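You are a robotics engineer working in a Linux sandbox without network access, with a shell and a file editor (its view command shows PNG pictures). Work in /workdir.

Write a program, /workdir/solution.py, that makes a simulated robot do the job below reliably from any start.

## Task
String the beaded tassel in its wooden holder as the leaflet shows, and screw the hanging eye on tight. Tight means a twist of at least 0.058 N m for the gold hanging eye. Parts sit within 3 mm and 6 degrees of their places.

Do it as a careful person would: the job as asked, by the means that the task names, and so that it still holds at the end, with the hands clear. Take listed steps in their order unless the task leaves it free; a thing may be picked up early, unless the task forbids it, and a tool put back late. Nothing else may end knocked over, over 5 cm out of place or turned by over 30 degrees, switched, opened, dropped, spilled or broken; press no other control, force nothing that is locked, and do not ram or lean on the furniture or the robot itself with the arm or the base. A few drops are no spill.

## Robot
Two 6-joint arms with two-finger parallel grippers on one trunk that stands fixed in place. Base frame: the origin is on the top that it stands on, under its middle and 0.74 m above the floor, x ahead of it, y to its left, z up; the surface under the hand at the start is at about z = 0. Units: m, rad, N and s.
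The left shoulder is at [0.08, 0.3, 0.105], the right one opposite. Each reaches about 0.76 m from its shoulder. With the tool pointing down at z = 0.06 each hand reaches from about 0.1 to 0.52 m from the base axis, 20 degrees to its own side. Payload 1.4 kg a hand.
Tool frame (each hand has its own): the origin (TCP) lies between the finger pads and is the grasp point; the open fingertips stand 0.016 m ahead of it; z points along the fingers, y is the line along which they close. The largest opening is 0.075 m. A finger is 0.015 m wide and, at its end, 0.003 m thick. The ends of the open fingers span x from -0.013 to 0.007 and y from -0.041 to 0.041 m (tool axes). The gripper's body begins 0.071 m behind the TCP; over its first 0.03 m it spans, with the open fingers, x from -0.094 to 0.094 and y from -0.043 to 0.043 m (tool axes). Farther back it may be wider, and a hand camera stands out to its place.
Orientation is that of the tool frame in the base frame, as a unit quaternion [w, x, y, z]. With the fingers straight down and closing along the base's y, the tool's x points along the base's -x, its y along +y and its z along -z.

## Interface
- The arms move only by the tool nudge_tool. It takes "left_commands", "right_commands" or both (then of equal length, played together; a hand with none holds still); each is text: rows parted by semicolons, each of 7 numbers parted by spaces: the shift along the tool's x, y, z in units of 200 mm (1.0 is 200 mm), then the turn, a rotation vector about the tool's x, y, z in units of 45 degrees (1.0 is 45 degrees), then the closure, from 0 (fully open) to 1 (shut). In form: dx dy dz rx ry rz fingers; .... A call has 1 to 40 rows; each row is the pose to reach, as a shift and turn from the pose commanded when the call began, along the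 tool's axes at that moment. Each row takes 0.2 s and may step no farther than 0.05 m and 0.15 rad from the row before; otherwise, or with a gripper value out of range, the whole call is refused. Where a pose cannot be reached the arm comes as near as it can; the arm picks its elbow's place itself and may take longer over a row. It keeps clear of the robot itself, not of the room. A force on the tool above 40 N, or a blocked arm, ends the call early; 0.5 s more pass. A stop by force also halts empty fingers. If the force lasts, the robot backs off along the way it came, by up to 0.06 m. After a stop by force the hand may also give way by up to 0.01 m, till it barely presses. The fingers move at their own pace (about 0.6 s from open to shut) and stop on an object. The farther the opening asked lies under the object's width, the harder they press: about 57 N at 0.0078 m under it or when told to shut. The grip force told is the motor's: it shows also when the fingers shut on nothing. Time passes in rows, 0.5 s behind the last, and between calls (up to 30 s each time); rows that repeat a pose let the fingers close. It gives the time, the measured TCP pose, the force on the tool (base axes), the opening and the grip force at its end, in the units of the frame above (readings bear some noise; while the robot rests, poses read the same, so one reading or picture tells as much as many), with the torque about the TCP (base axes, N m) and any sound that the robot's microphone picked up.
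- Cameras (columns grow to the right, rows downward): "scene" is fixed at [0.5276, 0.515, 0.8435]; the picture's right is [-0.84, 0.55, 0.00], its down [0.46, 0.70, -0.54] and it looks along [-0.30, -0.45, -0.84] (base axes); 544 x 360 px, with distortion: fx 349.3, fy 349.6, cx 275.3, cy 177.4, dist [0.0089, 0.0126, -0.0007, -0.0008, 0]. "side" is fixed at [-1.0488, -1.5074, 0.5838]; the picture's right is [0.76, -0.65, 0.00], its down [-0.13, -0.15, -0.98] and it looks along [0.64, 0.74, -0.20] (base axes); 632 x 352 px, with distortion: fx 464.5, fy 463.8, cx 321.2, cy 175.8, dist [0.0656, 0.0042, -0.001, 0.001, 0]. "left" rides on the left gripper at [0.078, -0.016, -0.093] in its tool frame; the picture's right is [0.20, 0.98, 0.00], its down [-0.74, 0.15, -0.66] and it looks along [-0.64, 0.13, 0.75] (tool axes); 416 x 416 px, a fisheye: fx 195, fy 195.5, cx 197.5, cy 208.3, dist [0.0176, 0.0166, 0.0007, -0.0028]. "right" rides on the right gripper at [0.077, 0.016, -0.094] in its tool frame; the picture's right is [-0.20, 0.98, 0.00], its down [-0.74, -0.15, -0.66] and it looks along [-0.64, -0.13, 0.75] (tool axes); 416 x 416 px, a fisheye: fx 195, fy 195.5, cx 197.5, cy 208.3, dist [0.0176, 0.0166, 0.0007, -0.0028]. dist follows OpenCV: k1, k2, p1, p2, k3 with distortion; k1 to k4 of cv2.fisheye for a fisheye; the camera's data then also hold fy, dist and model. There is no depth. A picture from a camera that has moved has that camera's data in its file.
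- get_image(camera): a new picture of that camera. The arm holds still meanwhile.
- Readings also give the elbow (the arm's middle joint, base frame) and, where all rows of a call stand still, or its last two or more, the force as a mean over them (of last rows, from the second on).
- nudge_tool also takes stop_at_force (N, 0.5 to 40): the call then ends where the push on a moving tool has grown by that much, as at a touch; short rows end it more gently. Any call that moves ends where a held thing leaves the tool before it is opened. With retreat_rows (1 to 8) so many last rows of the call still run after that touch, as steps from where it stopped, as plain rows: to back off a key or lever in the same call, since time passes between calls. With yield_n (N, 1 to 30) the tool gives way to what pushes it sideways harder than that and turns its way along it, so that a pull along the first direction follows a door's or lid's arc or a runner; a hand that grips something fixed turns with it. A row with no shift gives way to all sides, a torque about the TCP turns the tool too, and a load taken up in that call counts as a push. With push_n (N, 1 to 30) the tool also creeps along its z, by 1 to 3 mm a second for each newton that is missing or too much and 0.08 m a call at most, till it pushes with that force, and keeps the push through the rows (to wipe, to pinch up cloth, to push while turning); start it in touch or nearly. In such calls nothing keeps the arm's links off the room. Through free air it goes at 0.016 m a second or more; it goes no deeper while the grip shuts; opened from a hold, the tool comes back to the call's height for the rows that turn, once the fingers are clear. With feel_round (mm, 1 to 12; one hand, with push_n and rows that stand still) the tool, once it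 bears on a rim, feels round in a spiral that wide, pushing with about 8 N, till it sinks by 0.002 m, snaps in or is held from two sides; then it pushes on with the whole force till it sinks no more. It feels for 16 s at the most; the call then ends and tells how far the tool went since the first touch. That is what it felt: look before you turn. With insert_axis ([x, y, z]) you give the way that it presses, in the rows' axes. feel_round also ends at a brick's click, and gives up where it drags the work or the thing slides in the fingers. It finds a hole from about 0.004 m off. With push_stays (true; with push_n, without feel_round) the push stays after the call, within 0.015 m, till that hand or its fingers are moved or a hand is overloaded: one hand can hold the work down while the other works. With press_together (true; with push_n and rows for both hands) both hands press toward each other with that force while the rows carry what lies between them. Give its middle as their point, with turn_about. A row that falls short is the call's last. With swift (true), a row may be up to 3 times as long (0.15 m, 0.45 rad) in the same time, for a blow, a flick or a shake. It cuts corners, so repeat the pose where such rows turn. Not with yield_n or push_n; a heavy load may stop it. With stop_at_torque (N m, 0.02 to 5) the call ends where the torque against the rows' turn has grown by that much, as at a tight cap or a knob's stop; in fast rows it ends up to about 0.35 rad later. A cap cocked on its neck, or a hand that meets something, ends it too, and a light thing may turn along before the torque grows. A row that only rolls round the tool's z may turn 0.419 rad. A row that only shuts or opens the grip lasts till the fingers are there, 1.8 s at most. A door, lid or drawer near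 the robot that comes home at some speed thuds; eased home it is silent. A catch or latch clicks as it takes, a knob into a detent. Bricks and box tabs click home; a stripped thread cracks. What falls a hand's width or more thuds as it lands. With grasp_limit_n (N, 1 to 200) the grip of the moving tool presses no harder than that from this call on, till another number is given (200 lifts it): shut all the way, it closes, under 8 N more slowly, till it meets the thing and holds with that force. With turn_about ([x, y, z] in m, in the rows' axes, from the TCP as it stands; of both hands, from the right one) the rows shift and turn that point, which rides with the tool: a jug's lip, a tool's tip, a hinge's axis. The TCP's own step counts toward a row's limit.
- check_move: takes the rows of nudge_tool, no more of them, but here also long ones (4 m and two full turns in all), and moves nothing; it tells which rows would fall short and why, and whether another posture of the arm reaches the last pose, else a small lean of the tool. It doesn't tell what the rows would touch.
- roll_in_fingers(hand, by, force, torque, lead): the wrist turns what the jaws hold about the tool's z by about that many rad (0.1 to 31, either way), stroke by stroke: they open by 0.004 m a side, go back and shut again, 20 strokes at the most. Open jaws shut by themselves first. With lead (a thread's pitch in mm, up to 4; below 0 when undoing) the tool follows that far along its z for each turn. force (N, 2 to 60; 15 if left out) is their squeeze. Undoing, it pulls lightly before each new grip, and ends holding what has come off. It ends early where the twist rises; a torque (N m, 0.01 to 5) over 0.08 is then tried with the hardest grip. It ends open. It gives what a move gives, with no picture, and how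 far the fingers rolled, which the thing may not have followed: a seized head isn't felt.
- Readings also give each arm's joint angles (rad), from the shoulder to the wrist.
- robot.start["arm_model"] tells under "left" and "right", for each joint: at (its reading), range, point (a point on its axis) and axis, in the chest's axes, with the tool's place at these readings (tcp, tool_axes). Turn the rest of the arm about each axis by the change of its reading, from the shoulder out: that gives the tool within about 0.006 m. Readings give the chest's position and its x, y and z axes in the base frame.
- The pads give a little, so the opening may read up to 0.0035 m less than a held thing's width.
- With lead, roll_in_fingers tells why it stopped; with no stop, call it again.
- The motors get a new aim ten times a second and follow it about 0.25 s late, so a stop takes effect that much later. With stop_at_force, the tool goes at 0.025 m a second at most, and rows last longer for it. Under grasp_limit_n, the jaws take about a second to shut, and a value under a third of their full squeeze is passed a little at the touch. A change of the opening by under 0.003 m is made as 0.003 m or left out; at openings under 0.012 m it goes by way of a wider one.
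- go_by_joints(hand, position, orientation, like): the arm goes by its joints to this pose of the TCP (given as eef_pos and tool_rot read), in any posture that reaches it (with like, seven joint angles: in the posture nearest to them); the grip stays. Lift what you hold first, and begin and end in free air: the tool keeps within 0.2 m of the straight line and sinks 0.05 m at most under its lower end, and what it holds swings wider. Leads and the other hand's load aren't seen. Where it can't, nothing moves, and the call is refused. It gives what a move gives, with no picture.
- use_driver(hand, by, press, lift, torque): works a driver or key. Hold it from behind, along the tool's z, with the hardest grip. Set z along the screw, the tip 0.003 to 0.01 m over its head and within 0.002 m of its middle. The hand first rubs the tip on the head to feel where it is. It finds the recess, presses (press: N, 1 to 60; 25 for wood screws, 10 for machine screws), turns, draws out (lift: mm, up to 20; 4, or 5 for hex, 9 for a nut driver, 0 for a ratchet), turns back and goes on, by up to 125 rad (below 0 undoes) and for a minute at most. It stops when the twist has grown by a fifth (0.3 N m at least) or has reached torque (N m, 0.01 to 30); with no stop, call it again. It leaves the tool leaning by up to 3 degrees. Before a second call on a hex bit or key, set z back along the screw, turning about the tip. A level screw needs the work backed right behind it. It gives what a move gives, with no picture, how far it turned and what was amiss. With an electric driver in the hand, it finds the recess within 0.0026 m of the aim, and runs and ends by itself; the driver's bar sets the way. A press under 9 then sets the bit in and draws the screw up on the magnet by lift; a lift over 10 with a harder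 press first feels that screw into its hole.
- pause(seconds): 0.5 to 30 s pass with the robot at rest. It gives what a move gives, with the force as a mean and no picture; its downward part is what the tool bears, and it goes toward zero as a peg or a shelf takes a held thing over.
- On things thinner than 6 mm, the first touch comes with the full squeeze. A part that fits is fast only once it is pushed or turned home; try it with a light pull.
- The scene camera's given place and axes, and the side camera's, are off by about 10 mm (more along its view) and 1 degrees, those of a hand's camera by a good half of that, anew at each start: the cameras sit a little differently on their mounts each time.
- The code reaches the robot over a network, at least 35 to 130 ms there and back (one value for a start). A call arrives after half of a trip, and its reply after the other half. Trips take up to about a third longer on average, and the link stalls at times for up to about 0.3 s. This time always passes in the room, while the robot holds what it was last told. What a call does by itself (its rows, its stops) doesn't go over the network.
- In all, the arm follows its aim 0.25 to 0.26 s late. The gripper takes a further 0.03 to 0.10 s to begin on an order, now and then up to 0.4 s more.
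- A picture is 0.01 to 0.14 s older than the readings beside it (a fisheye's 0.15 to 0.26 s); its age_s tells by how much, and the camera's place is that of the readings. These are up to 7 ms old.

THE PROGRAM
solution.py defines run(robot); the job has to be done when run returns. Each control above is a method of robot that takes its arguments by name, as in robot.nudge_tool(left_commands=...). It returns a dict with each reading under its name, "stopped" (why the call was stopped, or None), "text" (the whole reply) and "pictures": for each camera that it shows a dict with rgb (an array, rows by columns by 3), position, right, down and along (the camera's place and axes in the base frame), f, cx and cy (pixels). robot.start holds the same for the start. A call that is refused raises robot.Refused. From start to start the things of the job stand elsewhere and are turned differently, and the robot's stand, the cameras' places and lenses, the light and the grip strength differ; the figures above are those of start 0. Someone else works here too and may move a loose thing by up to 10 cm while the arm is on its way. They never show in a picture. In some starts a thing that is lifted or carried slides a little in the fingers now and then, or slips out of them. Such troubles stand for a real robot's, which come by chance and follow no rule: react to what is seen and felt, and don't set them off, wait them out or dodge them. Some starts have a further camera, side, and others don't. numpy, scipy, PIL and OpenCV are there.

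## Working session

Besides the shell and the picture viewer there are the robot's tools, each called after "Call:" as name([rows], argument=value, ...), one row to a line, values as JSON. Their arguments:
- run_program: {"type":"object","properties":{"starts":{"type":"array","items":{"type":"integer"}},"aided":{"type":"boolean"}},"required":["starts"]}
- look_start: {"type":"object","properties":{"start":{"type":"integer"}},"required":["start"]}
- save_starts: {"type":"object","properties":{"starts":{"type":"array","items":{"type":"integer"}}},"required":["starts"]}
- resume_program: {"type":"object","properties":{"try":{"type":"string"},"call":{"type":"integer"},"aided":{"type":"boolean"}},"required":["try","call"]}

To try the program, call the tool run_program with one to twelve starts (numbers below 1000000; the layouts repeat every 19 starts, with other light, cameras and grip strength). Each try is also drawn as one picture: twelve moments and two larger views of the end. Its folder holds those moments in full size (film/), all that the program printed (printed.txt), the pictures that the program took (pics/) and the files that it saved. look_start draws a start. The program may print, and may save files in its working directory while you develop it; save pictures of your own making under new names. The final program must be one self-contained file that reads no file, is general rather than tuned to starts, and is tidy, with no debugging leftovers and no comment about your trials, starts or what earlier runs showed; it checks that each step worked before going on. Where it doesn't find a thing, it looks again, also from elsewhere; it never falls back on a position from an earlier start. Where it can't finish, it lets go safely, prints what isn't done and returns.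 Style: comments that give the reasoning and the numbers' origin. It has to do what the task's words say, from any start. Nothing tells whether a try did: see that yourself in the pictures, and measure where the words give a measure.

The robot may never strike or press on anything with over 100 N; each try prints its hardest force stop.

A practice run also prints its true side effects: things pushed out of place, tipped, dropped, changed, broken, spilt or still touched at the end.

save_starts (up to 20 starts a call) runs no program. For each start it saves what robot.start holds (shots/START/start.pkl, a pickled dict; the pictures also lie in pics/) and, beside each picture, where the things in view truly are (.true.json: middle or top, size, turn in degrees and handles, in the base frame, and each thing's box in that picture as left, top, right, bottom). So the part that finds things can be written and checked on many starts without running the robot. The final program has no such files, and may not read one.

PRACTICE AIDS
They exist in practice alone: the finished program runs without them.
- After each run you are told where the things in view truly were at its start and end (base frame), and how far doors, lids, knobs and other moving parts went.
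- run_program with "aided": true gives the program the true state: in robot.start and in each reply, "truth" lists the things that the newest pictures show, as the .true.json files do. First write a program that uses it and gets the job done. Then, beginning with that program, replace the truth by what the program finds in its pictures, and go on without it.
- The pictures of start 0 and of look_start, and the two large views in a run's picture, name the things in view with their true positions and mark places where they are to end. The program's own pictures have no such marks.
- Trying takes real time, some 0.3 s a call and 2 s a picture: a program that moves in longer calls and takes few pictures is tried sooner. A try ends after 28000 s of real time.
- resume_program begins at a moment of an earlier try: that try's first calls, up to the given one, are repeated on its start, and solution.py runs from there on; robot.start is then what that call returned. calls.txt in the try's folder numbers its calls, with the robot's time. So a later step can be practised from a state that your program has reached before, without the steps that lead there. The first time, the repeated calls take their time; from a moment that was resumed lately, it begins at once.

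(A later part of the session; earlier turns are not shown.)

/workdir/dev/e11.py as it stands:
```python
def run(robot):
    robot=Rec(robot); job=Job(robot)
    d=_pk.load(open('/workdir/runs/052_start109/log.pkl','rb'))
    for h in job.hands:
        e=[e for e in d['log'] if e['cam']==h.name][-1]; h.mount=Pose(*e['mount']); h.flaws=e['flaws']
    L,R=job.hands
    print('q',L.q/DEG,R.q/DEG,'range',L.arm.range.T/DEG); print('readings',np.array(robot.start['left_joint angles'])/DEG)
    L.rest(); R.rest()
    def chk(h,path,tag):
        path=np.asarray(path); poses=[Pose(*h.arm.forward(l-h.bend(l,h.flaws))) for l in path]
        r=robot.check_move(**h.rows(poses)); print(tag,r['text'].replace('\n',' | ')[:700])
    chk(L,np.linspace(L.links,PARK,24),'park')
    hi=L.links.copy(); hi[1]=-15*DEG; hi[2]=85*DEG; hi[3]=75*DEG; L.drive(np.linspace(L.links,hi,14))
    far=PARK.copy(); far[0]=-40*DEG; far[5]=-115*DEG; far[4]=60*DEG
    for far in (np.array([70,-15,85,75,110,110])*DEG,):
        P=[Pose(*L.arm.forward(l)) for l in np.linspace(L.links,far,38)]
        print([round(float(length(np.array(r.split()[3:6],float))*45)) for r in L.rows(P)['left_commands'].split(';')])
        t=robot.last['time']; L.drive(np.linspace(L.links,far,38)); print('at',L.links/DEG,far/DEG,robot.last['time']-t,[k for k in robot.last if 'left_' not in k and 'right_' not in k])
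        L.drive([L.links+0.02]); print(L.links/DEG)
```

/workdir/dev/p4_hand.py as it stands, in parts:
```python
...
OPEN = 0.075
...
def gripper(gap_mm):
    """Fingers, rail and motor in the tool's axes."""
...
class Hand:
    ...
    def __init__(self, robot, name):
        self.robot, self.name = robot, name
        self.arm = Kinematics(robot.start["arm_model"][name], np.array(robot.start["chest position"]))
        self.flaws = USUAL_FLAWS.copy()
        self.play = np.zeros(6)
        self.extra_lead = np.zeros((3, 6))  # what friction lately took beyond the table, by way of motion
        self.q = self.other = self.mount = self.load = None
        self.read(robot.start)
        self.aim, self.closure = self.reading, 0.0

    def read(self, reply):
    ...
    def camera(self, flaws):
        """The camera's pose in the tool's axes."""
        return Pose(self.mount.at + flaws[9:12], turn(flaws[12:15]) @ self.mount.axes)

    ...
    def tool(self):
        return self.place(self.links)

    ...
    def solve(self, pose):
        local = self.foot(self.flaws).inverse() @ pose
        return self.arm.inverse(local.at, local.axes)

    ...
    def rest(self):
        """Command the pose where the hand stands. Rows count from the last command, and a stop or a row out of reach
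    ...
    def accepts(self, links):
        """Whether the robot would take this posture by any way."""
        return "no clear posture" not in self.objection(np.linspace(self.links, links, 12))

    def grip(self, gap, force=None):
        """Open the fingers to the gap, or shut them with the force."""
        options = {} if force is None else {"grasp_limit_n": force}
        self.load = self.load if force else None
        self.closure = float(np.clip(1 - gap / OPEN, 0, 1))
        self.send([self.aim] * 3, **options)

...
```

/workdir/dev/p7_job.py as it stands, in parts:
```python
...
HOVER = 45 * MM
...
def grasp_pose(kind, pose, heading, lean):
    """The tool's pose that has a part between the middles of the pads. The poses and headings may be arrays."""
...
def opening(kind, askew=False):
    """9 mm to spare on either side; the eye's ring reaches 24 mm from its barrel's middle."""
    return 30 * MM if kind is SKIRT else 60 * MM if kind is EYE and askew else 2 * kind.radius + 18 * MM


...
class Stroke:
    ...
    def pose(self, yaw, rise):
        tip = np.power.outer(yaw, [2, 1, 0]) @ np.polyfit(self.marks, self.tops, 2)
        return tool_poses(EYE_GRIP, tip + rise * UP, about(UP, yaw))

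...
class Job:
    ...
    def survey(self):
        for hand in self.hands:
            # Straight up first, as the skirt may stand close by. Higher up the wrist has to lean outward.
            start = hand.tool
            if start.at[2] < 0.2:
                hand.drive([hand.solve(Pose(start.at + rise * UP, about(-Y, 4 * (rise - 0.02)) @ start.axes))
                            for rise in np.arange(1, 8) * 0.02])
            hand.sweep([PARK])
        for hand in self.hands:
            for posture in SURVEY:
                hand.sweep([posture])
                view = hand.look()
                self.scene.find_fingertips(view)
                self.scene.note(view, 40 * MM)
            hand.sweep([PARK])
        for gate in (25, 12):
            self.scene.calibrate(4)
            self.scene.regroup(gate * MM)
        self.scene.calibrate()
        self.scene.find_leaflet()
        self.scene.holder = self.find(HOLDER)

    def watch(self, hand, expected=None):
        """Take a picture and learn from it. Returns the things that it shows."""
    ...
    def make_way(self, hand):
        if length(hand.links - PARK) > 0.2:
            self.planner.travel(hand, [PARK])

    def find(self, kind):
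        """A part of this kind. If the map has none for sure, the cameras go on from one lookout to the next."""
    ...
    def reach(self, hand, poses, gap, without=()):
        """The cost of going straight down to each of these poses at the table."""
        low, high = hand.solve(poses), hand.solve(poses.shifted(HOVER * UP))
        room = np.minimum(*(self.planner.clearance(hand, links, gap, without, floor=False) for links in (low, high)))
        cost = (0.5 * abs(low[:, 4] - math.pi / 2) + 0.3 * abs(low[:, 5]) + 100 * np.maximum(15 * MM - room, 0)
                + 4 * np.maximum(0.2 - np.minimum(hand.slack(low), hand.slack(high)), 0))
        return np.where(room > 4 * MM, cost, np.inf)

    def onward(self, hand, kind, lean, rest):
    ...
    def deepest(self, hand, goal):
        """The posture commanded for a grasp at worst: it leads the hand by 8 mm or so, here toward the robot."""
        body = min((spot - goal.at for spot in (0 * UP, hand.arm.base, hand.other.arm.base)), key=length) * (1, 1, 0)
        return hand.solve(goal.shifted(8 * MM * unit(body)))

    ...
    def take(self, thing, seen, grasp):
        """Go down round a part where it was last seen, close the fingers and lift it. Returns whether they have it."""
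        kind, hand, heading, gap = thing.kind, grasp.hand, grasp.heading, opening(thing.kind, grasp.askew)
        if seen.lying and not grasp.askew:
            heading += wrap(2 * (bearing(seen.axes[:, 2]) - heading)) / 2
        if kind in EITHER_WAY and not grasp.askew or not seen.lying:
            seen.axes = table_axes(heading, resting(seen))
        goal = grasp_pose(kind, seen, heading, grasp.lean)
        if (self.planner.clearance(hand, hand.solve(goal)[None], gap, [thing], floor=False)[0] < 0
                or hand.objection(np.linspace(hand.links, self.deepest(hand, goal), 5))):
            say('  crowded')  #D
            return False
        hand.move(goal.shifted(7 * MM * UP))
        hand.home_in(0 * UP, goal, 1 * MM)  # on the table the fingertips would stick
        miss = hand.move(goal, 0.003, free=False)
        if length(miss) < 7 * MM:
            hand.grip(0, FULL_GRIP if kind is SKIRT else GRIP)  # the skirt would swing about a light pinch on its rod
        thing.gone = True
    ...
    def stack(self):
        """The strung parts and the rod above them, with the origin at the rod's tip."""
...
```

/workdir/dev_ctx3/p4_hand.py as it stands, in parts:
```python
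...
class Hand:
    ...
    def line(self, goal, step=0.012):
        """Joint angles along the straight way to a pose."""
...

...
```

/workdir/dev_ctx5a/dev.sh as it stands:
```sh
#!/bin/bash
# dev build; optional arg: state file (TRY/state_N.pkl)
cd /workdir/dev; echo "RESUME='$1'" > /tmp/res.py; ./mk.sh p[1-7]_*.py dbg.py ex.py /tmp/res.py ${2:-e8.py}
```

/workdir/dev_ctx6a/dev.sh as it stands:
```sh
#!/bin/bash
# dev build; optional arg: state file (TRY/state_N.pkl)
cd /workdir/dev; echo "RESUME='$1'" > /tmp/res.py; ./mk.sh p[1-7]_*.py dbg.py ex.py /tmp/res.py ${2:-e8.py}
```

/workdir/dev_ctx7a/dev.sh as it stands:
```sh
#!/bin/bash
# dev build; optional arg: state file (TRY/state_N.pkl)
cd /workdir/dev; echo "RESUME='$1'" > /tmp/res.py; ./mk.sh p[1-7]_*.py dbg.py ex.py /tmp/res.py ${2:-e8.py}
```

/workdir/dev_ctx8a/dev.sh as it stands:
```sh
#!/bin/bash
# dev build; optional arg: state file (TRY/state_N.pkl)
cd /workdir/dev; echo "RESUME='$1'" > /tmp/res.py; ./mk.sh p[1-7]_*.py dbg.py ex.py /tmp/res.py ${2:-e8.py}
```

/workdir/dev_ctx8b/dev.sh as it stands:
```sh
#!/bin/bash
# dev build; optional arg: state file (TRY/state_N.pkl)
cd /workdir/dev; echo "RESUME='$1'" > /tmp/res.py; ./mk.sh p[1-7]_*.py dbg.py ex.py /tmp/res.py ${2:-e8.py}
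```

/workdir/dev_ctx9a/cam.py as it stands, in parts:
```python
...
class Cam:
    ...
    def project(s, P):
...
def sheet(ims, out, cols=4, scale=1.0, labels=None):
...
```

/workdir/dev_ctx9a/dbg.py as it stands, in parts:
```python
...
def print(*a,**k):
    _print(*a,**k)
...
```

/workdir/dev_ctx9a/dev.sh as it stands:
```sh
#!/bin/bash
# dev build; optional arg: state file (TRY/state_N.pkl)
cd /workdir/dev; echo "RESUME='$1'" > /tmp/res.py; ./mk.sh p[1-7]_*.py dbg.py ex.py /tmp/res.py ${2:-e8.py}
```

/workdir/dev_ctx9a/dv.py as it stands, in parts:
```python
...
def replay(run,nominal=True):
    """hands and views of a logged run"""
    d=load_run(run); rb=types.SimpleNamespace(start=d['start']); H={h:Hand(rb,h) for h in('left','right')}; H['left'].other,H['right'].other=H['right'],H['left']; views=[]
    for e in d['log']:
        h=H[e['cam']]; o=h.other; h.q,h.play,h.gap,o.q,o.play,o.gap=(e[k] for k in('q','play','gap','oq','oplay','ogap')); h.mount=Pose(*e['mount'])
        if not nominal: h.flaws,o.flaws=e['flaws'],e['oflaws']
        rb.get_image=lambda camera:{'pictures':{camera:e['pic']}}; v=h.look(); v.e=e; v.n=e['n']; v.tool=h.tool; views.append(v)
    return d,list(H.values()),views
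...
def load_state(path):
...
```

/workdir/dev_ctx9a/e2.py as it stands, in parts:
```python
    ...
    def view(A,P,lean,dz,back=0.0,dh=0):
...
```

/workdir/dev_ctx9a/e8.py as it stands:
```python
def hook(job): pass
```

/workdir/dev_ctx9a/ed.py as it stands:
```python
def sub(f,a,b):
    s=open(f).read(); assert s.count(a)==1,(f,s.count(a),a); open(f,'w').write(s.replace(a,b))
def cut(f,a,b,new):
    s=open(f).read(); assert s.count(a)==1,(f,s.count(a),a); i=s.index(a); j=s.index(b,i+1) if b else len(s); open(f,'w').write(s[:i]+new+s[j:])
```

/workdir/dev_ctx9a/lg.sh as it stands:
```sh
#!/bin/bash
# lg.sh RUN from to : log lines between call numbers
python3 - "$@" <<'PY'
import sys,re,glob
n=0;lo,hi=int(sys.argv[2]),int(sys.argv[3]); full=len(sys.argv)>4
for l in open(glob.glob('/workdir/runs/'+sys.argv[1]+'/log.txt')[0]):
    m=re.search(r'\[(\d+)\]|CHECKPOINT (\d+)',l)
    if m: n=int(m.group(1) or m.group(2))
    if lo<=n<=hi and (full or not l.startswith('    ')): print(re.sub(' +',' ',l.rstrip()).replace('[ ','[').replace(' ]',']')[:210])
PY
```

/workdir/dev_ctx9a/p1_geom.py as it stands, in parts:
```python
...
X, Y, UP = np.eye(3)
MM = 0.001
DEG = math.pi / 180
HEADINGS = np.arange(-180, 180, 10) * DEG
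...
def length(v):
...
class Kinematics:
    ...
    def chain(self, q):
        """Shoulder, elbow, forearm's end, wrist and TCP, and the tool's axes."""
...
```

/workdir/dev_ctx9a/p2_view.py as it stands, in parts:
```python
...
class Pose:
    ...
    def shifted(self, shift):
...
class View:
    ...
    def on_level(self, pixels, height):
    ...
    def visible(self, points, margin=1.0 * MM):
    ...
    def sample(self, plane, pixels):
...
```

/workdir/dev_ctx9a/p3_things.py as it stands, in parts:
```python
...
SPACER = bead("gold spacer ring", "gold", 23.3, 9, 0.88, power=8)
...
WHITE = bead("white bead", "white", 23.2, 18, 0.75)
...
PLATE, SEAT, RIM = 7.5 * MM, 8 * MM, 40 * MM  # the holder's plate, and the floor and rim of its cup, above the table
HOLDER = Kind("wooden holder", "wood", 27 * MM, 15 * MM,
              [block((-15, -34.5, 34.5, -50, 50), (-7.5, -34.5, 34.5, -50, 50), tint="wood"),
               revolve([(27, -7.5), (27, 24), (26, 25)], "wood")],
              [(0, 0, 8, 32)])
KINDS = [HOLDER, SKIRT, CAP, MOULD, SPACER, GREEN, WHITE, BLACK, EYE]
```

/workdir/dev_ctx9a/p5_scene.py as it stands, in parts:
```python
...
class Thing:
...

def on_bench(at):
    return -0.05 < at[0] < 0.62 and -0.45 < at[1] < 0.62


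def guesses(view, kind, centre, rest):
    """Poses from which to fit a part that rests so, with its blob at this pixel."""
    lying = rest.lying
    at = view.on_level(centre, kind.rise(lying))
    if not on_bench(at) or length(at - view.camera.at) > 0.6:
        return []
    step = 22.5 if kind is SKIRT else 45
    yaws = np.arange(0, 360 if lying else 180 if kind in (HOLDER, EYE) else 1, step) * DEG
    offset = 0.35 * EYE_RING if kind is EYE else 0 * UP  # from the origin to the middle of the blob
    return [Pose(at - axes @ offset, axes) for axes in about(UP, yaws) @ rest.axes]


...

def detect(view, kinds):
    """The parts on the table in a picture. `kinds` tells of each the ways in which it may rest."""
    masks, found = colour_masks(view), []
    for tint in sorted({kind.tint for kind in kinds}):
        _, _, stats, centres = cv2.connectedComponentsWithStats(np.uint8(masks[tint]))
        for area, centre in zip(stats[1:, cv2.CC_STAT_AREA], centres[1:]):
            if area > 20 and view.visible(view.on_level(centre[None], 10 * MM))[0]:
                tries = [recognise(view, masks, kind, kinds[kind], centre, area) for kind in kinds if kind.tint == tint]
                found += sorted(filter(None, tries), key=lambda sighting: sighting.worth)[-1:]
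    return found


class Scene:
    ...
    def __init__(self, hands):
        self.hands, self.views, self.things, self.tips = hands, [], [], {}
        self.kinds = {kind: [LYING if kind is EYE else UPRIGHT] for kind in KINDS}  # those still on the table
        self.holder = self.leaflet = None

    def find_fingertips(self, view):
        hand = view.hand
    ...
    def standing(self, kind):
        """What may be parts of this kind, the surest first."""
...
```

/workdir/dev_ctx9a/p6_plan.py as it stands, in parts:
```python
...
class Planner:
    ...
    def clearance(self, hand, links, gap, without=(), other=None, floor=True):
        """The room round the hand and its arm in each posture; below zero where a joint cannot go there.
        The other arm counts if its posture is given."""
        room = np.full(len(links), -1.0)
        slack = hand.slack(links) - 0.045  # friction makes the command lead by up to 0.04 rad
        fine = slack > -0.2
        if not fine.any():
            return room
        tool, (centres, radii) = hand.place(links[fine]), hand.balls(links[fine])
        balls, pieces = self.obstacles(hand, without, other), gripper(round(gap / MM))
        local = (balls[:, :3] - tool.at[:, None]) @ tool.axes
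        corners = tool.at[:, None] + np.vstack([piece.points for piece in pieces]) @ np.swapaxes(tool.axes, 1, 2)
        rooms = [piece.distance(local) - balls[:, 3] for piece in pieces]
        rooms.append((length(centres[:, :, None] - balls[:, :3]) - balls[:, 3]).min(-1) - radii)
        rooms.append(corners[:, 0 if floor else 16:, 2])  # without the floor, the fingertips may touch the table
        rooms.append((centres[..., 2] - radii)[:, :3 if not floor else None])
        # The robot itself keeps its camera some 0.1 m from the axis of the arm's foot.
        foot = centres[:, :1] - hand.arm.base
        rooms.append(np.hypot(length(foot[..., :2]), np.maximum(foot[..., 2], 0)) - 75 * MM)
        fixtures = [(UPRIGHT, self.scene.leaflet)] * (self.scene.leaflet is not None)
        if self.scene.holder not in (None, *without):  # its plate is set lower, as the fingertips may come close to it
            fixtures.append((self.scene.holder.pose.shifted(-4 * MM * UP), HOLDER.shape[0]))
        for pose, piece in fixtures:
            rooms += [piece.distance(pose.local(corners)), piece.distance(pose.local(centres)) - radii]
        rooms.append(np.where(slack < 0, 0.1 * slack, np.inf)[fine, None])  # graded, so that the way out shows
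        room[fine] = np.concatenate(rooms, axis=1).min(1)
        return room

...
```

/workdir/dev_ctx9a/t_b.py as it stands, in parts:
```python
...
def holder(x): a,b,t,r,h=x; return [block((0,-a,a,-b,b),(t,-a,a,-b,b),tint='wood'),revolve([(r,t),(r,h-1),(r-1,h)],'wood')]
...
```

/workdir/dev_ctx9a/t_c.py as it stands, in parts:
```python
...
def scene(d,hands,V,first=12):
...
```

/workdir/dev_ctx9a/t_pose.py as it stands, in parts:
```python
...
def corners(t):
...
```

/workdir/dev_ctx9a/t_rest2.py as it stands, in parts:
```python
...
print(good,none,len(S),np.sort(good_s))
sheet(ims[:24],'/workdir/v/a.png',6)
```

View /workdir/runs/056_start47/film.png

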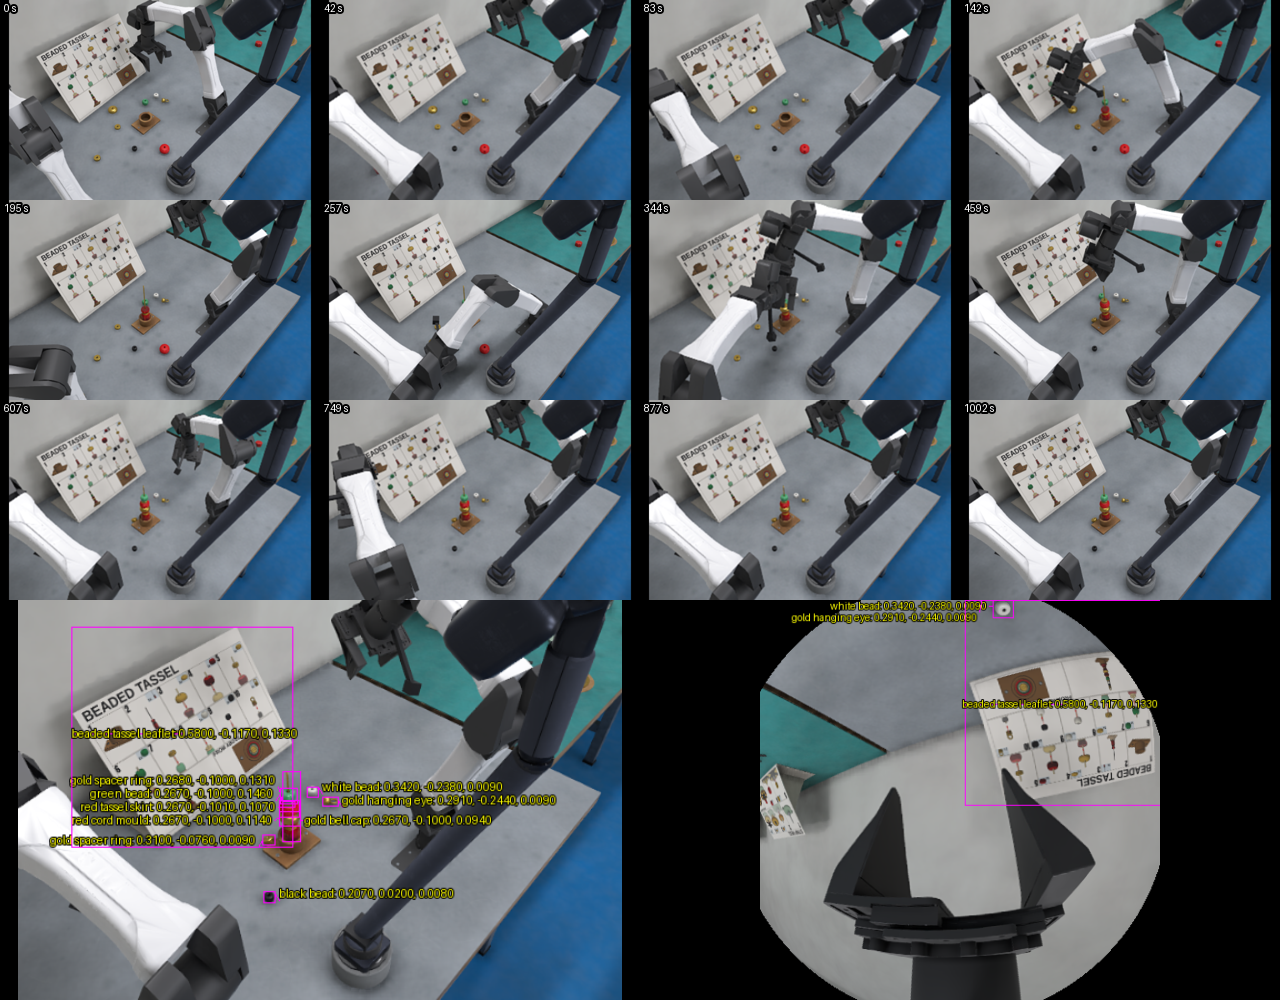

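```bash
cd /workdir/dev; cat > t_x.py <<'EOF'
from dv import *
d,H,views=replay('056_start47',False)
L=H[0]
for m in d['moves']:
    if m.get('stopped') or any('leant' in k for k in m):
        q=np.array(m['left_joint angles'])[[0,1,3,4,5,6]]; pts,_=L.arm.chain(q)
        print(m['n'],m['stopped'] and m['stopped'][:80],'q',q/DEG,'pts',(pts[1:]*1e3).round().astype(int).tolist(),m['left_force'],[ (k,m[k]) for k in m if 'leant' in k])
S=d['start']['pictures']; print({k:np.round(S[k]['position'],2) for k in S})
print([v.n for v in views if 500<v.n<620])
ims=[np.array(Image.fromarray(S[k]['rgb']).resize((450,290))) for k in S if k in('scene','side')]
for v in views:
    if 540<v.n<600: ims.append(np.array(Image.fromarray(v.e['pic']['rgb']).resize((290,290))))
W=max(i.shape[1] for i in ims); ims=[np.pad(i,((0,0),(0,W-i.shape[1]),(0,0))) for i in ims]
sheet(ims[:6],'/workdir/v/a.png',3)
EOF
PYTHONPATH=.:$PYTHONPATH python3 t_x.py
```

```text
561 stopped in row 11 (left hand): the arm was blocked; the commanded pose is now th q [-40.51  -7.51 115.68  51.91  71.91 -44.29] pts [[49, 291, 367], [240, 454, 347], [259, 470, 278], [295, 471, 110]] [-1.1, -1.2, -1.0] [('the left forearm leant on something, up to 29 N', '')]
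571 stopped in row 11 (left hand): the arm was blocked (forearm on something outside q [-45.09 -11.   119.58  62.22  90.93  13.12] pts [[38, 278, 364], [216, 456, 343], [224, 465, 270], [218, 449, 99]] [-0.3, 0.3, 0.5] [('the left forearm leant on something, up to 11 N', '')]
586 stopped in row 16 (left hand): the arm was blocked; the commanded pose is now th q [-29.62  17.3   89.5   58.5   79.53 -14.61] pts [[146, 349, 357], [365, 473, 344], [381, 482, 272], [391, 466, 101]] [1.1, -0.8, 0.1] [('the left forearm leant on something, up to 11 N', '')]
771 stopped in row 10 (left hand): the arm was blocked; the commanded pose is now th q [-39.48  -5.79 113.39  52.08  71.79 -43.89] pts [[55, 296, 368], [249, 456, 351], [269, 472, 282], [305, 472, 113]] [-1.1, -0.6, -0.6] [('the left forearm leant on something, up to 24 N', '')]
776 None q [-48.59 -17.02 124.79  53.   101.18  38.62] pts [[22, 257, 358], [188, 446, 340], [205, 464, 270], [216, 485, 100]] [4.8, -5.5, 2.0] [('the left forearm leant on something, up to 7 N', '')]
781 stopped in row 11 (left hand): the arm was blocked; the commanded pose is now th q [-45.78 -12.09 120.78  60.91  91.67  16.5 ] pts [[35, 275, 363], [211, 455, 342], [220, 464, 269], [217, 451, 97]] [-0.1, 0.0, 0.0] [('the left forearm leant on something, up to 12 N', '')]
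796 stopped in row 17 (left hand): the arm was blocked; the commanded pose is now th q [-29.28  17.82  88.29  57.93  78.38 -21.89] pts [[148, 349, 357], [368, 473, 346], [385, 483, 275], [400, 470, 104]] [-0.9, -1.1, -0.3] [('the left forearm leant on something, up to 16 N', '')]
{'scene': array([-0.26,  0.38,  0.84]), 'right': array([ 0.32, -0.28,  0.22]), 'left': array([0.32, 0.28, 0.21]), 'side': array([ 0.34, -0.84,  0.36])}
[503, 511, 515, 522, 527, 532, 537, 542, 547, 552, 557, 567, 582, 597, 602, 607, 612, 617]
```

View /workdir/v/a.png

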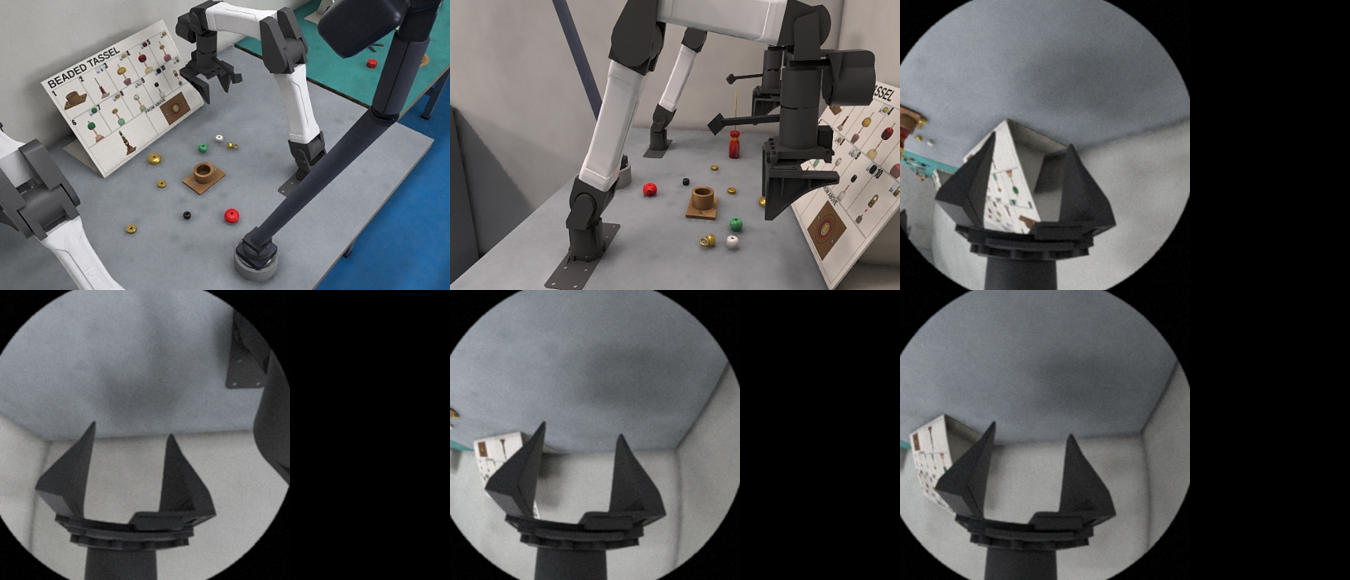

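```bash
cd /workdir/dev; cat > t_x.py <<'EOF'
from dv import *
ims=[]
for run in ['050_start24','050_start25','050_start30','050_start31','050_start34','050_start36','050_start38','056_start41','056_start46','056_start47']:
    job=load_state(run+'/0') if 0 else None
    d,H,views=replay(run,False); views=views[:12]
    fl={h.name:[e for e in d['log'] if e['cam']==h.name][-1]['flaws'] for h in H}
    cell=0.005; plan=np.stack(np.meshgrid(np.arange(1.0,-0.2,-cell),np.arange(1.1,-0.7,-cell),[0.0],indexing='ij'),-1); spots=plan.reshape(-1,3)
    tot=np.zeros((len(spots),3)); cnt=np.full(len(spots),1e-3)
    for v in views:
        h=v.hand; h.flaws=fl[h.name]; h.q,h.play=v.q,v.play; v.camera=h.tool@h.camera(h.flaws); v.blockers=[(h.tool,gripper(75))]
        c=v.visible(spots,0.006); w=c/length(spots-v.camera.at)**3
        tot+=w[:,None]*v.sample(v.image,v.project(plan[:,:,0])).reshape(-1,3); cnt+=w
    im=np.clip(tot/cnt[:,None]*140,0,255).astype(np.uint8).reshape(plan.shape[:2]+(3,)).copy()
    T=[t for t in d['log'][-1]['truth'] or [] if 'skirt' in t['name']] or [t for e in d['log'][::-1] for t in e['truth'] or [] if 'skirt' in t['name']]
    c=np.array(T[0]['centre']); px=lambda x,y:(int((1.1-y)/cell),int((1.0-x)/cell))
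    cv2.line(im,px(-0.2,c[1]+0.65),px(1,c[1]+0.65),(255,0,0),1); cv2.line(im,px(c[0]+0.45,1.1),px(c[0]+0.45,-0.7),(255,0,0),1)
    cv2.putText(im,'%s %.2f %.2f'%(run[-2:],c[0],c[1]),(4,230),0,0.45,(255,255,0),1); ims.append(im)
sheet(ims,'/workdir/v/a.png',4)
EOF
PYTHONPATH=.:$PYTHONPATH python3 t_x.py
```

```text
(no output)
```

View /workdir/v/a.png

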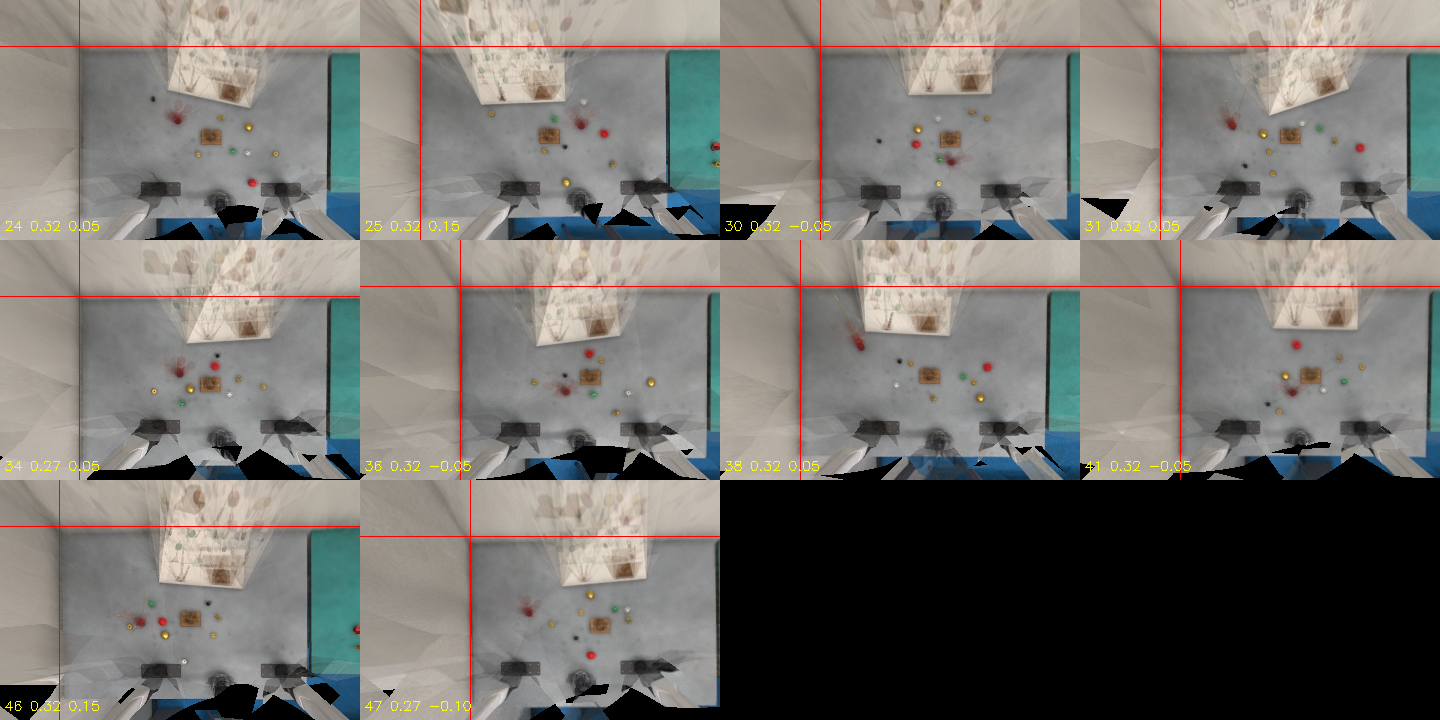

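```bash
cd /workdir/dev; cat > /tmp/e.py <<'EOF'
from ed import *
sub('p3_things.py', 'KINDS = [HOLDER,', '''# The holder is screwed to a bench that stands in a corner. From the holder's middle: the bench's near right corner,
# and the far left one, where the walls meet.
BENCH = np.array([[-0.37, -0.58], [0.42, 0.64]])
KINDS = [HOLDER,''')
sub('p5_scene.py', '''def on_bench(at):
    return -0.05 < at[0] < 0.62 and -0.45 < at[1] < 0.62


''', '')
sub('p5_scene.py', "    if not on_bench(at) or length(at - view.camera.at) > 0.6:", "    if length(at - view.camera.at) > 0.6:")
sub('p5_scene.py', '''def detect(view, kinds):
    """The parts on the table in a picture. `kinds` tells of each the ways in which it may rest."""''',
'''def detect(view, kinds, bench):
    """The parts between the bench's corners in a picture. `kinds` tells of each the ways in which it may rest."""''')
sub('p5_scene.py', '''            if area > 20 and view.visible(view.on_level(centre[None], 10 * MM))[0]:
''', '''            spot = view.on_level(centre, 10 * MM)
            if area > 20 and ((bench[0] < spot[:2]) & (spot[:2] < bench[1])).all() and view.visible(spot[None])[0]:
''')
sub('p5_scene.py', "        self.holder = self.leaflet = None\n", '''        self.holder = self.leaflet = None
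        self.bench = np.array([[-0.05, -0.45], [0.62, 0.53]])  # till the holder is found: what the survey covers
''')
sub('p5_scene.py', "detect(view, kinds)\n", "detect(view, kinds, self.bench)\n")
sub('p6_plan.py', '''        # The robot itself keeps its camera''', '''        walls = self.scene.bench[1]
        rooms += [(walls - corners[..., :2]).min(-1), (walls - centres[..., :2]).min(-1) - radii]
        # The robot itself keeps its camera''')
sub('p7_job.py', "        self.scene.holder = self.find(HOLDER)\n", "        self.scene.holder = self.find(HOLDER)\n        self.scene.bench = self.scene.holder.pose.at[:2] + BENCH\n")
EOF
PYTHONPATH=.:$PYTHONPATH python3 /tmp/e.py; ls ../runs/056_start47/*.pkl ../runs/056_start46/*.pkl | tr '\n' ' '; grep -n "spacer ring \(left\|right\)\|not seen\|crowded\|CHECK" ../runs/056_start47/log.txt | tail -12 | cut -c1-150; ./lg.sh 056_start46 440 760 | grep -v "TRUE\|inserted" | cut -c1-190 | head -40
```

```text
../runs/056_start46/log.pkl ../runs/056_start46/state_0.pkl ../runs/056_start46/state_104.pkl ../runs/056_start46/state_187.pkl ../runs/056_start46/state_30.pkl ../runs/056_start46/state_316.pkl ../runs/056_start46/state_361.pkl ../runs/056_start46/state_399.pkl ../runs/056_start46/state_498.pkl ../runs/056_start47/log.pkl ../runs/056_start47/state_0.pkl ../runs/056_start47/state_217.pkl ../runs/056_start47/state_255.pkl ../runs/056_start47/state_30.pkl ../runs/056_start47/state_322.pkl ../runs/056_start47/state_385.pkl ../runs/056_start47/state_68.pkl 1:CHECKPOINT 0 t=0
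2:CHECKPOINT 30 t=76
20:CHECKPOINT 68 t=124
40:  not seen 0.6192587706152549
63:CHECKPOINT 217 t=312
80:CHECKPOINT 255 t=356
81:gold spacer ring left cost 0.29 heading -50 lean 30 [338.05  -2.89   4.5 ]   
89:gold spacer ring right cost 0.17 heading 60 lean 25 [279.37 141.79   4.5 ]   
108:CHECKPOINT 322 t=432
132:CHECKPOINT 385 t=503
CHECKPOINT 498 t=647
white bead right cost 1.00 heading 110 lean 45 [93.56 179.21 9.]
 crowded
white bead right cost 1.04 heading 120 lean 40 [92.9 178.65 9.]
 crowded
white bead right cost 1.23 heading 130 lean 45 [92.74 178.3 9.]
 not seen 1.825202213837442
white bead right cost 1.24 heading 140 lean 40 [93.97 178.84 9.]
Setback: the right arm stopped: it fell short
 at [582]
white bead right cost 1.44 heading 150 lean 45 [92.74 178.28 9.]
Setback: the right arm stopped: it fell short
 at [603]
white bead right cost 1.46 heading 160 lean 40 [92.68 178.28 9.]
 crowded
white bead left cost 2.87 heading -80 lean -25 [92.87 177.93 9.]
 seen-map [0.88 0.87 0.] miss [0.75 -0.72 -0.2] [0.4 -0.6 1.5] gap 22.4
TESTDROP white bead f 0.38 [177.96 108.81 115.35]
TESTLAND [([0.06, 0.034, 0.009], 0)] holder [304.59 149.38]
Setback: the white bead slipped out of the left hand
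 at [648]
Setback: there is no way to the white bead
 at [695]
Setback: there is no way to the white bead
```

```bash
cd /workdir/dev; cat > t_x.py <<'EOF'
from dv import *
job=load_state('056_start47/385'); job.scene.bench=job.scene.holder.pose.at[:2]+BENCH
print('holder',job.scene.holder.pose.at/MM,[ (t.pose.at/MM,round(t.worth,2),t.pose.lying,[s.floor for s in t.sightings]) for t in job.scene.standing(SPACER)])
th=job.scene.standing(SPACER)[0]
for floor in (0,0.004,PLATE):
  th.pose=Pose(np.array([*job.scene.holder.pose.at[:2]+[0.043,0.024],SPACER.height+floor]))
  for hand in job.hands:
    best=[]
    for lean in np.arange(-70,71,10):
        for gap in (opening(SPACER),2*SPACER.radius+0.008):
            P=grasp_pose(SPACER,th.pose,HEADINGS,lean*DEG); low,high=hand.solve(P),hand.solve(P.shifted(HOVER*UP))
            r=np.minimum(*(job.planner.clearance(hand,l,gap,[th],floor=False) for l in(low,high)))
            best.append((round(r.max()/MM,1),int(lean),round(HEADINGS[r.argmax()]/DEG),round(gap/MM)))
    print(floor,hand.name,sorted(best)[::-1][:5])
EOF
PYTHONPATH=.:$PYTHONPATH python3 t_x.py
```

```text
holder [270.31 -98.    15.  ] [(array([313.99, -79.94,  11.65]), np.float64(0.41), True, [np.float64(0.0)]), (array([339.09, -22.63,   4.5 ]), np.float64(0.32), False, [0.0]), (array([ 573.48, -215.94,    4.5 ]), np.float64(0.13), False, [0.0]), (array([ 564.18, -192.22,    4.5 ]), np.float64(0.12), False, [0.0]), (array([ 540.62, -204.42,    4.5 ]), np.float64(0.06), False, [0.0]), (array([ 543.12, -229.25,    4.5 ]), np.float64(0.06), False, [0.0])]
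0 left [(np.float64(0.6), 40, -140, 31), (np.float64(0.0), -30, 40, 31), (np.float64(-0.9), -10, 40, 31), (np.float64(-1.0), 50, -140, 31), (np.float64(-1.3), 0, -10, 31)]
0 right [(np.float64(1.7), 0, 0, 31), (np.float64(1.6), 0, 0, 41), (np.float64(1.6), -10, 0, 31), (np.float64(1.5), -10, 0, 41), (np.float64(-0.2), -20, -20, 31)]
0.004 left [(np.float64(1.3), 40, -140, 31), (np.float64(1.2), 50, -140, 41), (np.float64(1.2), 50, -140, 31), (np.float64(1.2), 40, -120, 41), (np.float64(1.2), 0, 60, 41)]
0.004 right [(np.float64(3.3), -10, 0, 31), (np.float64(3.2), -10, 0, 41), (np.float64(2.1), 0, 0, 31), (np.float64(2.0), 0, 0, 41), (np.float64(-0.2), -20, -20, 31)]
0.0075 left [(np.float64(4.7), 50, -120, 41), (np.float64(4.7), 50, -120, 31), (np.float64(4.7), 40, -140, 41), (np.float64(4.7), 40, -140, 31), (np.float64(4.7), -10, 50, 41)]
0.0075 right [(np.float64(6.6), -10, 10, 41), (np.float64(6.6), -10, 10, 31), (np.float64(3.9), 0, 0, 41), (np.float64(3.9), 0, 0, 31), (np.float64(-1.1), -20, -20, 31)]
```

```bash
cd /workdir/dev; cat > e11.py <<'EOF'
def hook(job):
    job.scene.bench=job.scene.holder.pose.at[:2]+BENCH
    for h in job.hands: h.load=None; h.read(job.robot.start); h.rest()
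    for h in job.hands: h.grip(OPEN); job.make_way(h)
    th=Thing(WHITE,Pose(np.array([0.06,0.034,0.009])-np.array([0.317-job.scene.holder.pose.at[0],0.151-job.scene.holder.pose.at[1],0])))
    for t in job.scene.standing(WHITE): t.gone=True
    print('bead in map',th.pose.at/MM)
    for hand in job.hands:
        for gap in (opening(WHITE),0.03):
          hand.grip(gap)
          for lean in (-30,0,20,30,40,50,60,70):
            P=grasp_pose(WHITE,th.pose,HEADINGS,lean*DEG); low,high=hand.solve(P),hand.solve(P.shifted(HOVER*UP))
            r=np.minimum(*(job.planner.clearance(hand,l,gap,[th],floor=False) for l in(low,high)))
            out=[]
            for k in np.argsort(-r)[:4]:
                if r[k]>-0.003:
                    g=Pose(P.at[k],P.axes[k]); out.append('%d:%.0f %s%s'%(round(HEADINGS[k]/DEG),r[k]/MM,'+-'[not hand.accepts(low[k])],'+-'[not hand.accepts(job.deepest(hand,g))]))
            if out: print(hand.name,round(gap/MM),lean,out)
    raise SystemExit
EOF
./dev.sh 056_start46/state_498.pkl e11.py; sed -n '646,652p' ../runs/056_start46/calls.txt
```

```text
646 835.7 s nudge_tool
647 837.9 s pause
648 838.0 s get_image
649 838.9 s go_by_joints
650 841.0 s nudge_tool
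651 842.2 s nudge_tool
652 843.1 s go_by_joints
```

```bash
cd /workdir/dev; sed -i 's/    raise SystemExit/    job.steps=lambda:[]; job.withdraw=lambda:None/' e11.py; ./dev.sh 056_start46/state_498.pkl e11.py
```

```text
(no output)
```

Call:
resume_program(try="056_start46", call=652, aided=true)

```text
start 46: the program ran to its end; ended at 869 s after 43 calls; force stops 0; side effects: none; picture: runs/057_start46/film.png
truly, at the start (base frame, m): red tassel skirt middle [0.299, 0.393, 0.099], turned 120.0 degrees; gold bell cap middle [0.238, 0.279, 0.008], turned -16.0 degrees; red cord mould middle [0.303, 0.29, 0.012], turned -121.0 degrees; gold spacer ring middle [0.237, 0.036, 0.005], turned 97.0 degrees; green bead middle [0.393, 0.342, 0.011], turned 144.0 degrees; gold spacer ring middle [0.282, 0.454, 0.005], turned 69.0 degrees; white bead middle [0.107, 0.18, 0.009], turned -49.0 degrees; black bead middle [0.393, 0.063, 0.008], turned -9.0 degrees; gold hanging eye middle [0.321, 0.012, 0.009], turned -57.0 degrees; beaded tassel leaflet middle [0.579, 0.09, 0.133], turned -95.0 degrees
truly, at the end (base frame, m): red tassel skirt middle [0.317, 0.151, 0.107], turned 133.0 degrees; gold bell cap middle [0.316, 0.151, 0.094], turned -148.0 degrees; red cord mould middle [0.317, 0.151, 0.114], turned -147.0 degrees; gold spacer ring middle [0.316, 0.151, 0.13], turned 126.0 degrees; green bead middle [0.317, 0.15, 0.145], turned 104.0 degrees; gold spacer ring middle [0.316, 0.151, 0.16], turned 115.0 degrees; white bead middle [0.06, 0.034, 0.009], turned -145.0 degrees; black bead middle [0.393, 0.063, 0.008], turned -9.0 degrees; gold hanging eye middle [0.321, 0.012, 0.009], turned -57.0 degrees; beaded tassel leaflet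 middle [0.579, 0.09, 0.133], turned -95.0 degrees
bead in map [47.74 33.66  9.  ]
left 41 40 ['-140:0 --', '-150:0 --', '-130:-1 --', '-160:-1 --']
left 41 50 ['-140:0 --', '-150:0 --', '-130:0 --', '-160:0 --']
left 30 40 ['-140:0 --', '-150:0 --', '-130:-1 --', '-160:-1 --']
left 30 50 ['-140:0 --', '-150:0 --', '-130:0 --', '-160:0 --']
The tassel is strung and its eye is tight.
```

```bash
cd /workdir/dev; cat > /tmp/e.py <<'EOF'
from ed import *
sub('p7_job.py', "        return np.where(room > 4 * MM, cost, np.inf)\n", '''        # The obstacles are drawn some mm too large, so a spot without room is still worth a try as the last resort.
        return np.where(room > -1 * MM, cost + 30 * (room < 4 * MM), np.inf)
''')
sub('p7_job.py', "floor=False)[0] < 0\n", "floor=False)[0] < -3 * MM\n")
EOF
PYTHONPATH=.:$PYTHONPATH python3 /tmp/e.py; for r in 41 46 49 50; do echo == $r; grep -B9 -h "missed the rod\|caught on" ../runs/056_start$r/log.txt | sed 's/  */ /g; s/\[ /[/g' | cut -c1-200; done; ./dev.sh 056_start47/state_385.pkl; sed -i 's/^def hook(job): pass/def hook(job): job.scene.bench=job.scene.holder.pose.at[:2]+BENCH; job.tight=True/' ../solution.py; tail -2 ../solution.py
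```

```text
== 41
 fingers 0.78/1.00 [-1.89 0.67 6.65] [611] l load 1.00/0.26 [-3.63 0.46 1.68] fixed 0.91/1.00 [320.89 -55.46 204.31] d [1.28 -6.1 -27.1 ]
 way [-1.94 -1.41 -6.68] slid [1.22 0.13 0.58] TRUE [0.322, -0.047, 0.223] tilt 0 yaw 62.0
 [616] r load 0.67/0.57 [-1.32 0.07 14.85] fixed 0.77/0.97 [319.87 -52.08 207.67] d [-2.65 -2.86 -3.38]
 fingers 0.78/1.00 [-0.13 0.83 6.92] [617] l load 0.82/0.32 [-1.77 0.02 1.89] fixed 0.90/1.00 [321.06 -55.46 203.51] d [2.23 -3.65 -26.37]
 way [0.44 -0.71 -5.92] slid [1.69 0.34 -0.25] TRUE [0.319, -0.047, 0.222] tilt 1 yaw 61.0
 [619] r load 0.83/0.55 [-2.26 -0.3 16.43] fixed 0.69/0.93 [322.78 -49.18 208.14] d [-5.64 -4.8 4.73]
 fingers 0.86/1.00 [-1.82 -0.68 4.85] [620] l load 0.83/0.18 [-4.32 0.61 1.31] fixed 0.89/1.00 [325.7 -52.39 203.02] d [3.43 -4.4 -19.53]
 way [0.74 -0.48 0.33] slid [1.59 0.18 0.07] TRUE [0.324, -0.043, 0.216] tilt 3 yaw 61.0
 inserted [1.2 2.2 5.7] [0.74 -0.48 0.33]
Setback: the white bead missed the rod
== 46
 fingers 0.40/1.00 [0. 0. 0.] [277] r load 0.97/0.63 [-0.91 0.95 6.66] fixed 0.99/1.00 [301.56 149.82 204.14] d [-1.63 -3.38 -8.67]
 way [-0.72 -0.94 -7.8 ] slid [-1.68 -0.08 1.03] TRUE [0.318, 0.151, 0.225] tilt 179 yaw -142.0
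 [282] l load 0.77/0.66 [-1.6 -0.01 8.71] fixed 1.00/0.60 [308.57 148.4 206.9 ] d [4.4 -0.83 -7.01]
 fingers 0.50/1.00 [0. 0. 0.] [283] r load 0.91/0.64 [-0.56 1.4 6.2 ] fixed 0.96/1.00 [301.59 150.58 205.32] d [-0.08 -1.74 -8.02]
 way [1.1 0.48 -8. ] slid [-1.17 -0.18 0.68] TRUE [0.316, 0.15, 0.226] tilt 179 yaw -142.0
 [285] l load 0.72/0.67 [-1.33 -0.05 8.41] fixed 0.99/0.62 [308.65 148.11 204.44] d [3.4 1.8 -0.85]
 fingers 0.35/1.00 [0. 0. 0.] [286] r load 0.91/0.61 [-1.42 0.95 6.41] fixed 0.99/0.96 [304.52 148.89 205.75] d [1.47 0.33 0.14]
 way [2.45 2.09 -0.25] slid [-0.88 -0.14 0.44] TRUE [0.317, 0.147, 0.218] tilt 178 yaw -143.0
 inserted [0.4 0.4 2.8] [2.45 2.09 -0.25]
Setback: the red cord mould missed the rod
== 49
 fingers 0.00/0.00 [0. 0. 0.] [519] r load 0.67/0.64 [-1.97 -0.09 10.54] fixed 0.92/1.00 [305.06 -47.58 203.1 ] d [3.15 1.84 -8.4 ]
 way [-0.43 -0.82 -7.01] slid [-0.63 0.01 0.28] TRUE [0.318, -0.05, 0.22] tilt 0 yaw -71.0
 [524] l load 0.84/0.60 [-3.23 0.54 13.91] fixed 0.76/0.95 [299.94 -48.23 206.34] d [-3.2 3.98 1.28]
 fingers 0.00/0.00 [0. 0. 0.] [525] r load 0.58/0.58 [-2.24 0.34 10.85] fixed 0.90/1.00 [305.25 -47.55 202.71] d [3.09 2.95 -4.51]
 way [-0.37 0.18 -2.36] slid [-0.53 0.12 0.12] TRUE [0.318, -0.051, 0.216] tilt 1 yaw -71.0
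 [527] l load 0.81/0.58 [-2.93 0.36 12.63] fixed 0.82/0.94 [300.64 -48.95 206.53] d [-4.26 6.16 1.73]
 fingers 0.00/0.00 [0. 0. 0.] [528] r load 0.62/0.64 [-2.18 -0.22 11.38] fixed 0.93/1.00 [307.3 -48.99 203.24] d [3.44 5.29 -2.23]
 way [-1.4 2.21 -1.18] slid [-0.76 -0.06 -0.31] TRUE [0.32, -0.054, 0.215] tilt 1 yaw -72.0
 inserted [0.7 -2.2 4.6] [-1.4 2.21 -1.18]
Setback: the white bead missed the rod
== 50
 fingers 0.00/0.00 [0. 0. 0.] [96] r load 0.95/0.65 [108.88 6.74 26.23] fixed 0.93/1.00 [319.69 50.94 40.66] d [-2.91 -3.75 -12.09]
 way [-0.83 -1.06 -12.72] slid [0.1 1.21 -2.45] TRUE [0.319, 0.049, 0.151] tilt 2 yaw -165.0
 [101] l load 0.70/0.53 [108.4 0.9 23.8] fixed 0.00/0.00 [318.77 49.01 40. ] d [3.51 -2.59 -13.64]
 fingers 0.00/0.00 [0. 0. 0.] [102] r load 0.97/0.65 [109.2 6.46 26.68] fixed 0.90/1.00 [319.24 50.11 40.16] d [-2.15 -3.2 -12.12]
 way [-0.21 -0.68 -12.72] slid [0.09 1.26 -2.31] TRUE [0.319, 0.049, 0.151] tilt 2 yaw -165.0
 [104] l load 0.77/0.53 [108.61 0.87 21.58] fixed 0.00/0.00 [318.77 49.01 40. ] d [2.88 -1.5 2.03]
 fingers 0.00/0.00 [0. 0. 0.] [105] r load 0.81/0.70 [109.12 3.61 24.15] fixed 0.96/0.87 [319.82 51.15 40.53] d [-0.66 1.1 3.57]
 way [0.04 1.98 3.31] slid [0.91 1.33 -4.76] TRUE [0.319, 0.047, 0.136] tilt 2 yaw -165.0
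 inserted [-1.5 0.8 3.1] [0.04 1.98 3.31]
Setback: the skirt caught on the holder's rim
RESUME='056_start47/state_385.pkl'
def hook(job): job.scene.bench=job.scene.holder.pose.at[:2]+BENCH; job.tight=True
```

Call:
resume_program(try="056_start47", call=385, aided=true)

```text
start 47: the program ran to its end; ended at 893 s after 367 calls; force stops 0; side effects: none; picture: runs/058_start47/film.png
truly, at the start (base frame, m): red tassel skirt middle [0.336, 0.253, 0.099], turned 128.0 degrees; gold bell cap middle [0.423, -0.055, 0.008], turned -23.0 degrees; red cord mould middle [0.121, -0.052, 0.012], turned 97.0 degrees; gold spacer ring middle [0.335, -0.007, 0.005], turned -27.0 degrees; green bead middle [0.348, -0.176, 0.011], turned 125.0 degrees; gold spacer ring middle [0.279, 0.138, 0.005], turned -160.0 degrees; white bead middle [0.342, -0.238, 0.009], turned 113.0 degrees; black bead middle [0.207, 0.02, 0.008], turned 28.0 degrees; gold hanging eye middle [0.291, -0.244, 0.009], turned -55.0 degrees; beaded tassel leaflet middle [0.58, -0.117, 0.133], turned -85.0 degrees
truly, at the end (base frame, m): red tassel skirt middle [0.267, -0.099, 0.107], turned 74.0 degrees; gold bell cap middle [0.267, -0.099, 0.094], turned -93.0 degrees; red cord mould middle [0.267, -0.099, 0.114], turned 57.0 degrees; gold spacer ring middle [0.267, -0.099, 0.16], turned -177.0 degrees; green bead middle [0.267, -0.099, 0.145], turned 8.0 degrees; gold spacer ring middle [0.267, -0.099, 0.13], turned 176.0 degrees; white bead middle [0.267, -0.099, 0.174], turned 141.0 degrees; black bead middle [0.267, -0.099, 0.19], turned 4.0 degrees; gold hanging eye middle [0.267, -0.099, 0.218], turned 16.0 degrees; beaded tassel leaflet middle [0.58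, -0.117, 0.133], turned -85.0 degrees
Setback: the left arm stopped: it fell short
Setback: the gold spacer ring missed the rod
Setback: the left arm stopped: it fell short
The tassel is strung and its eye is tight.
```

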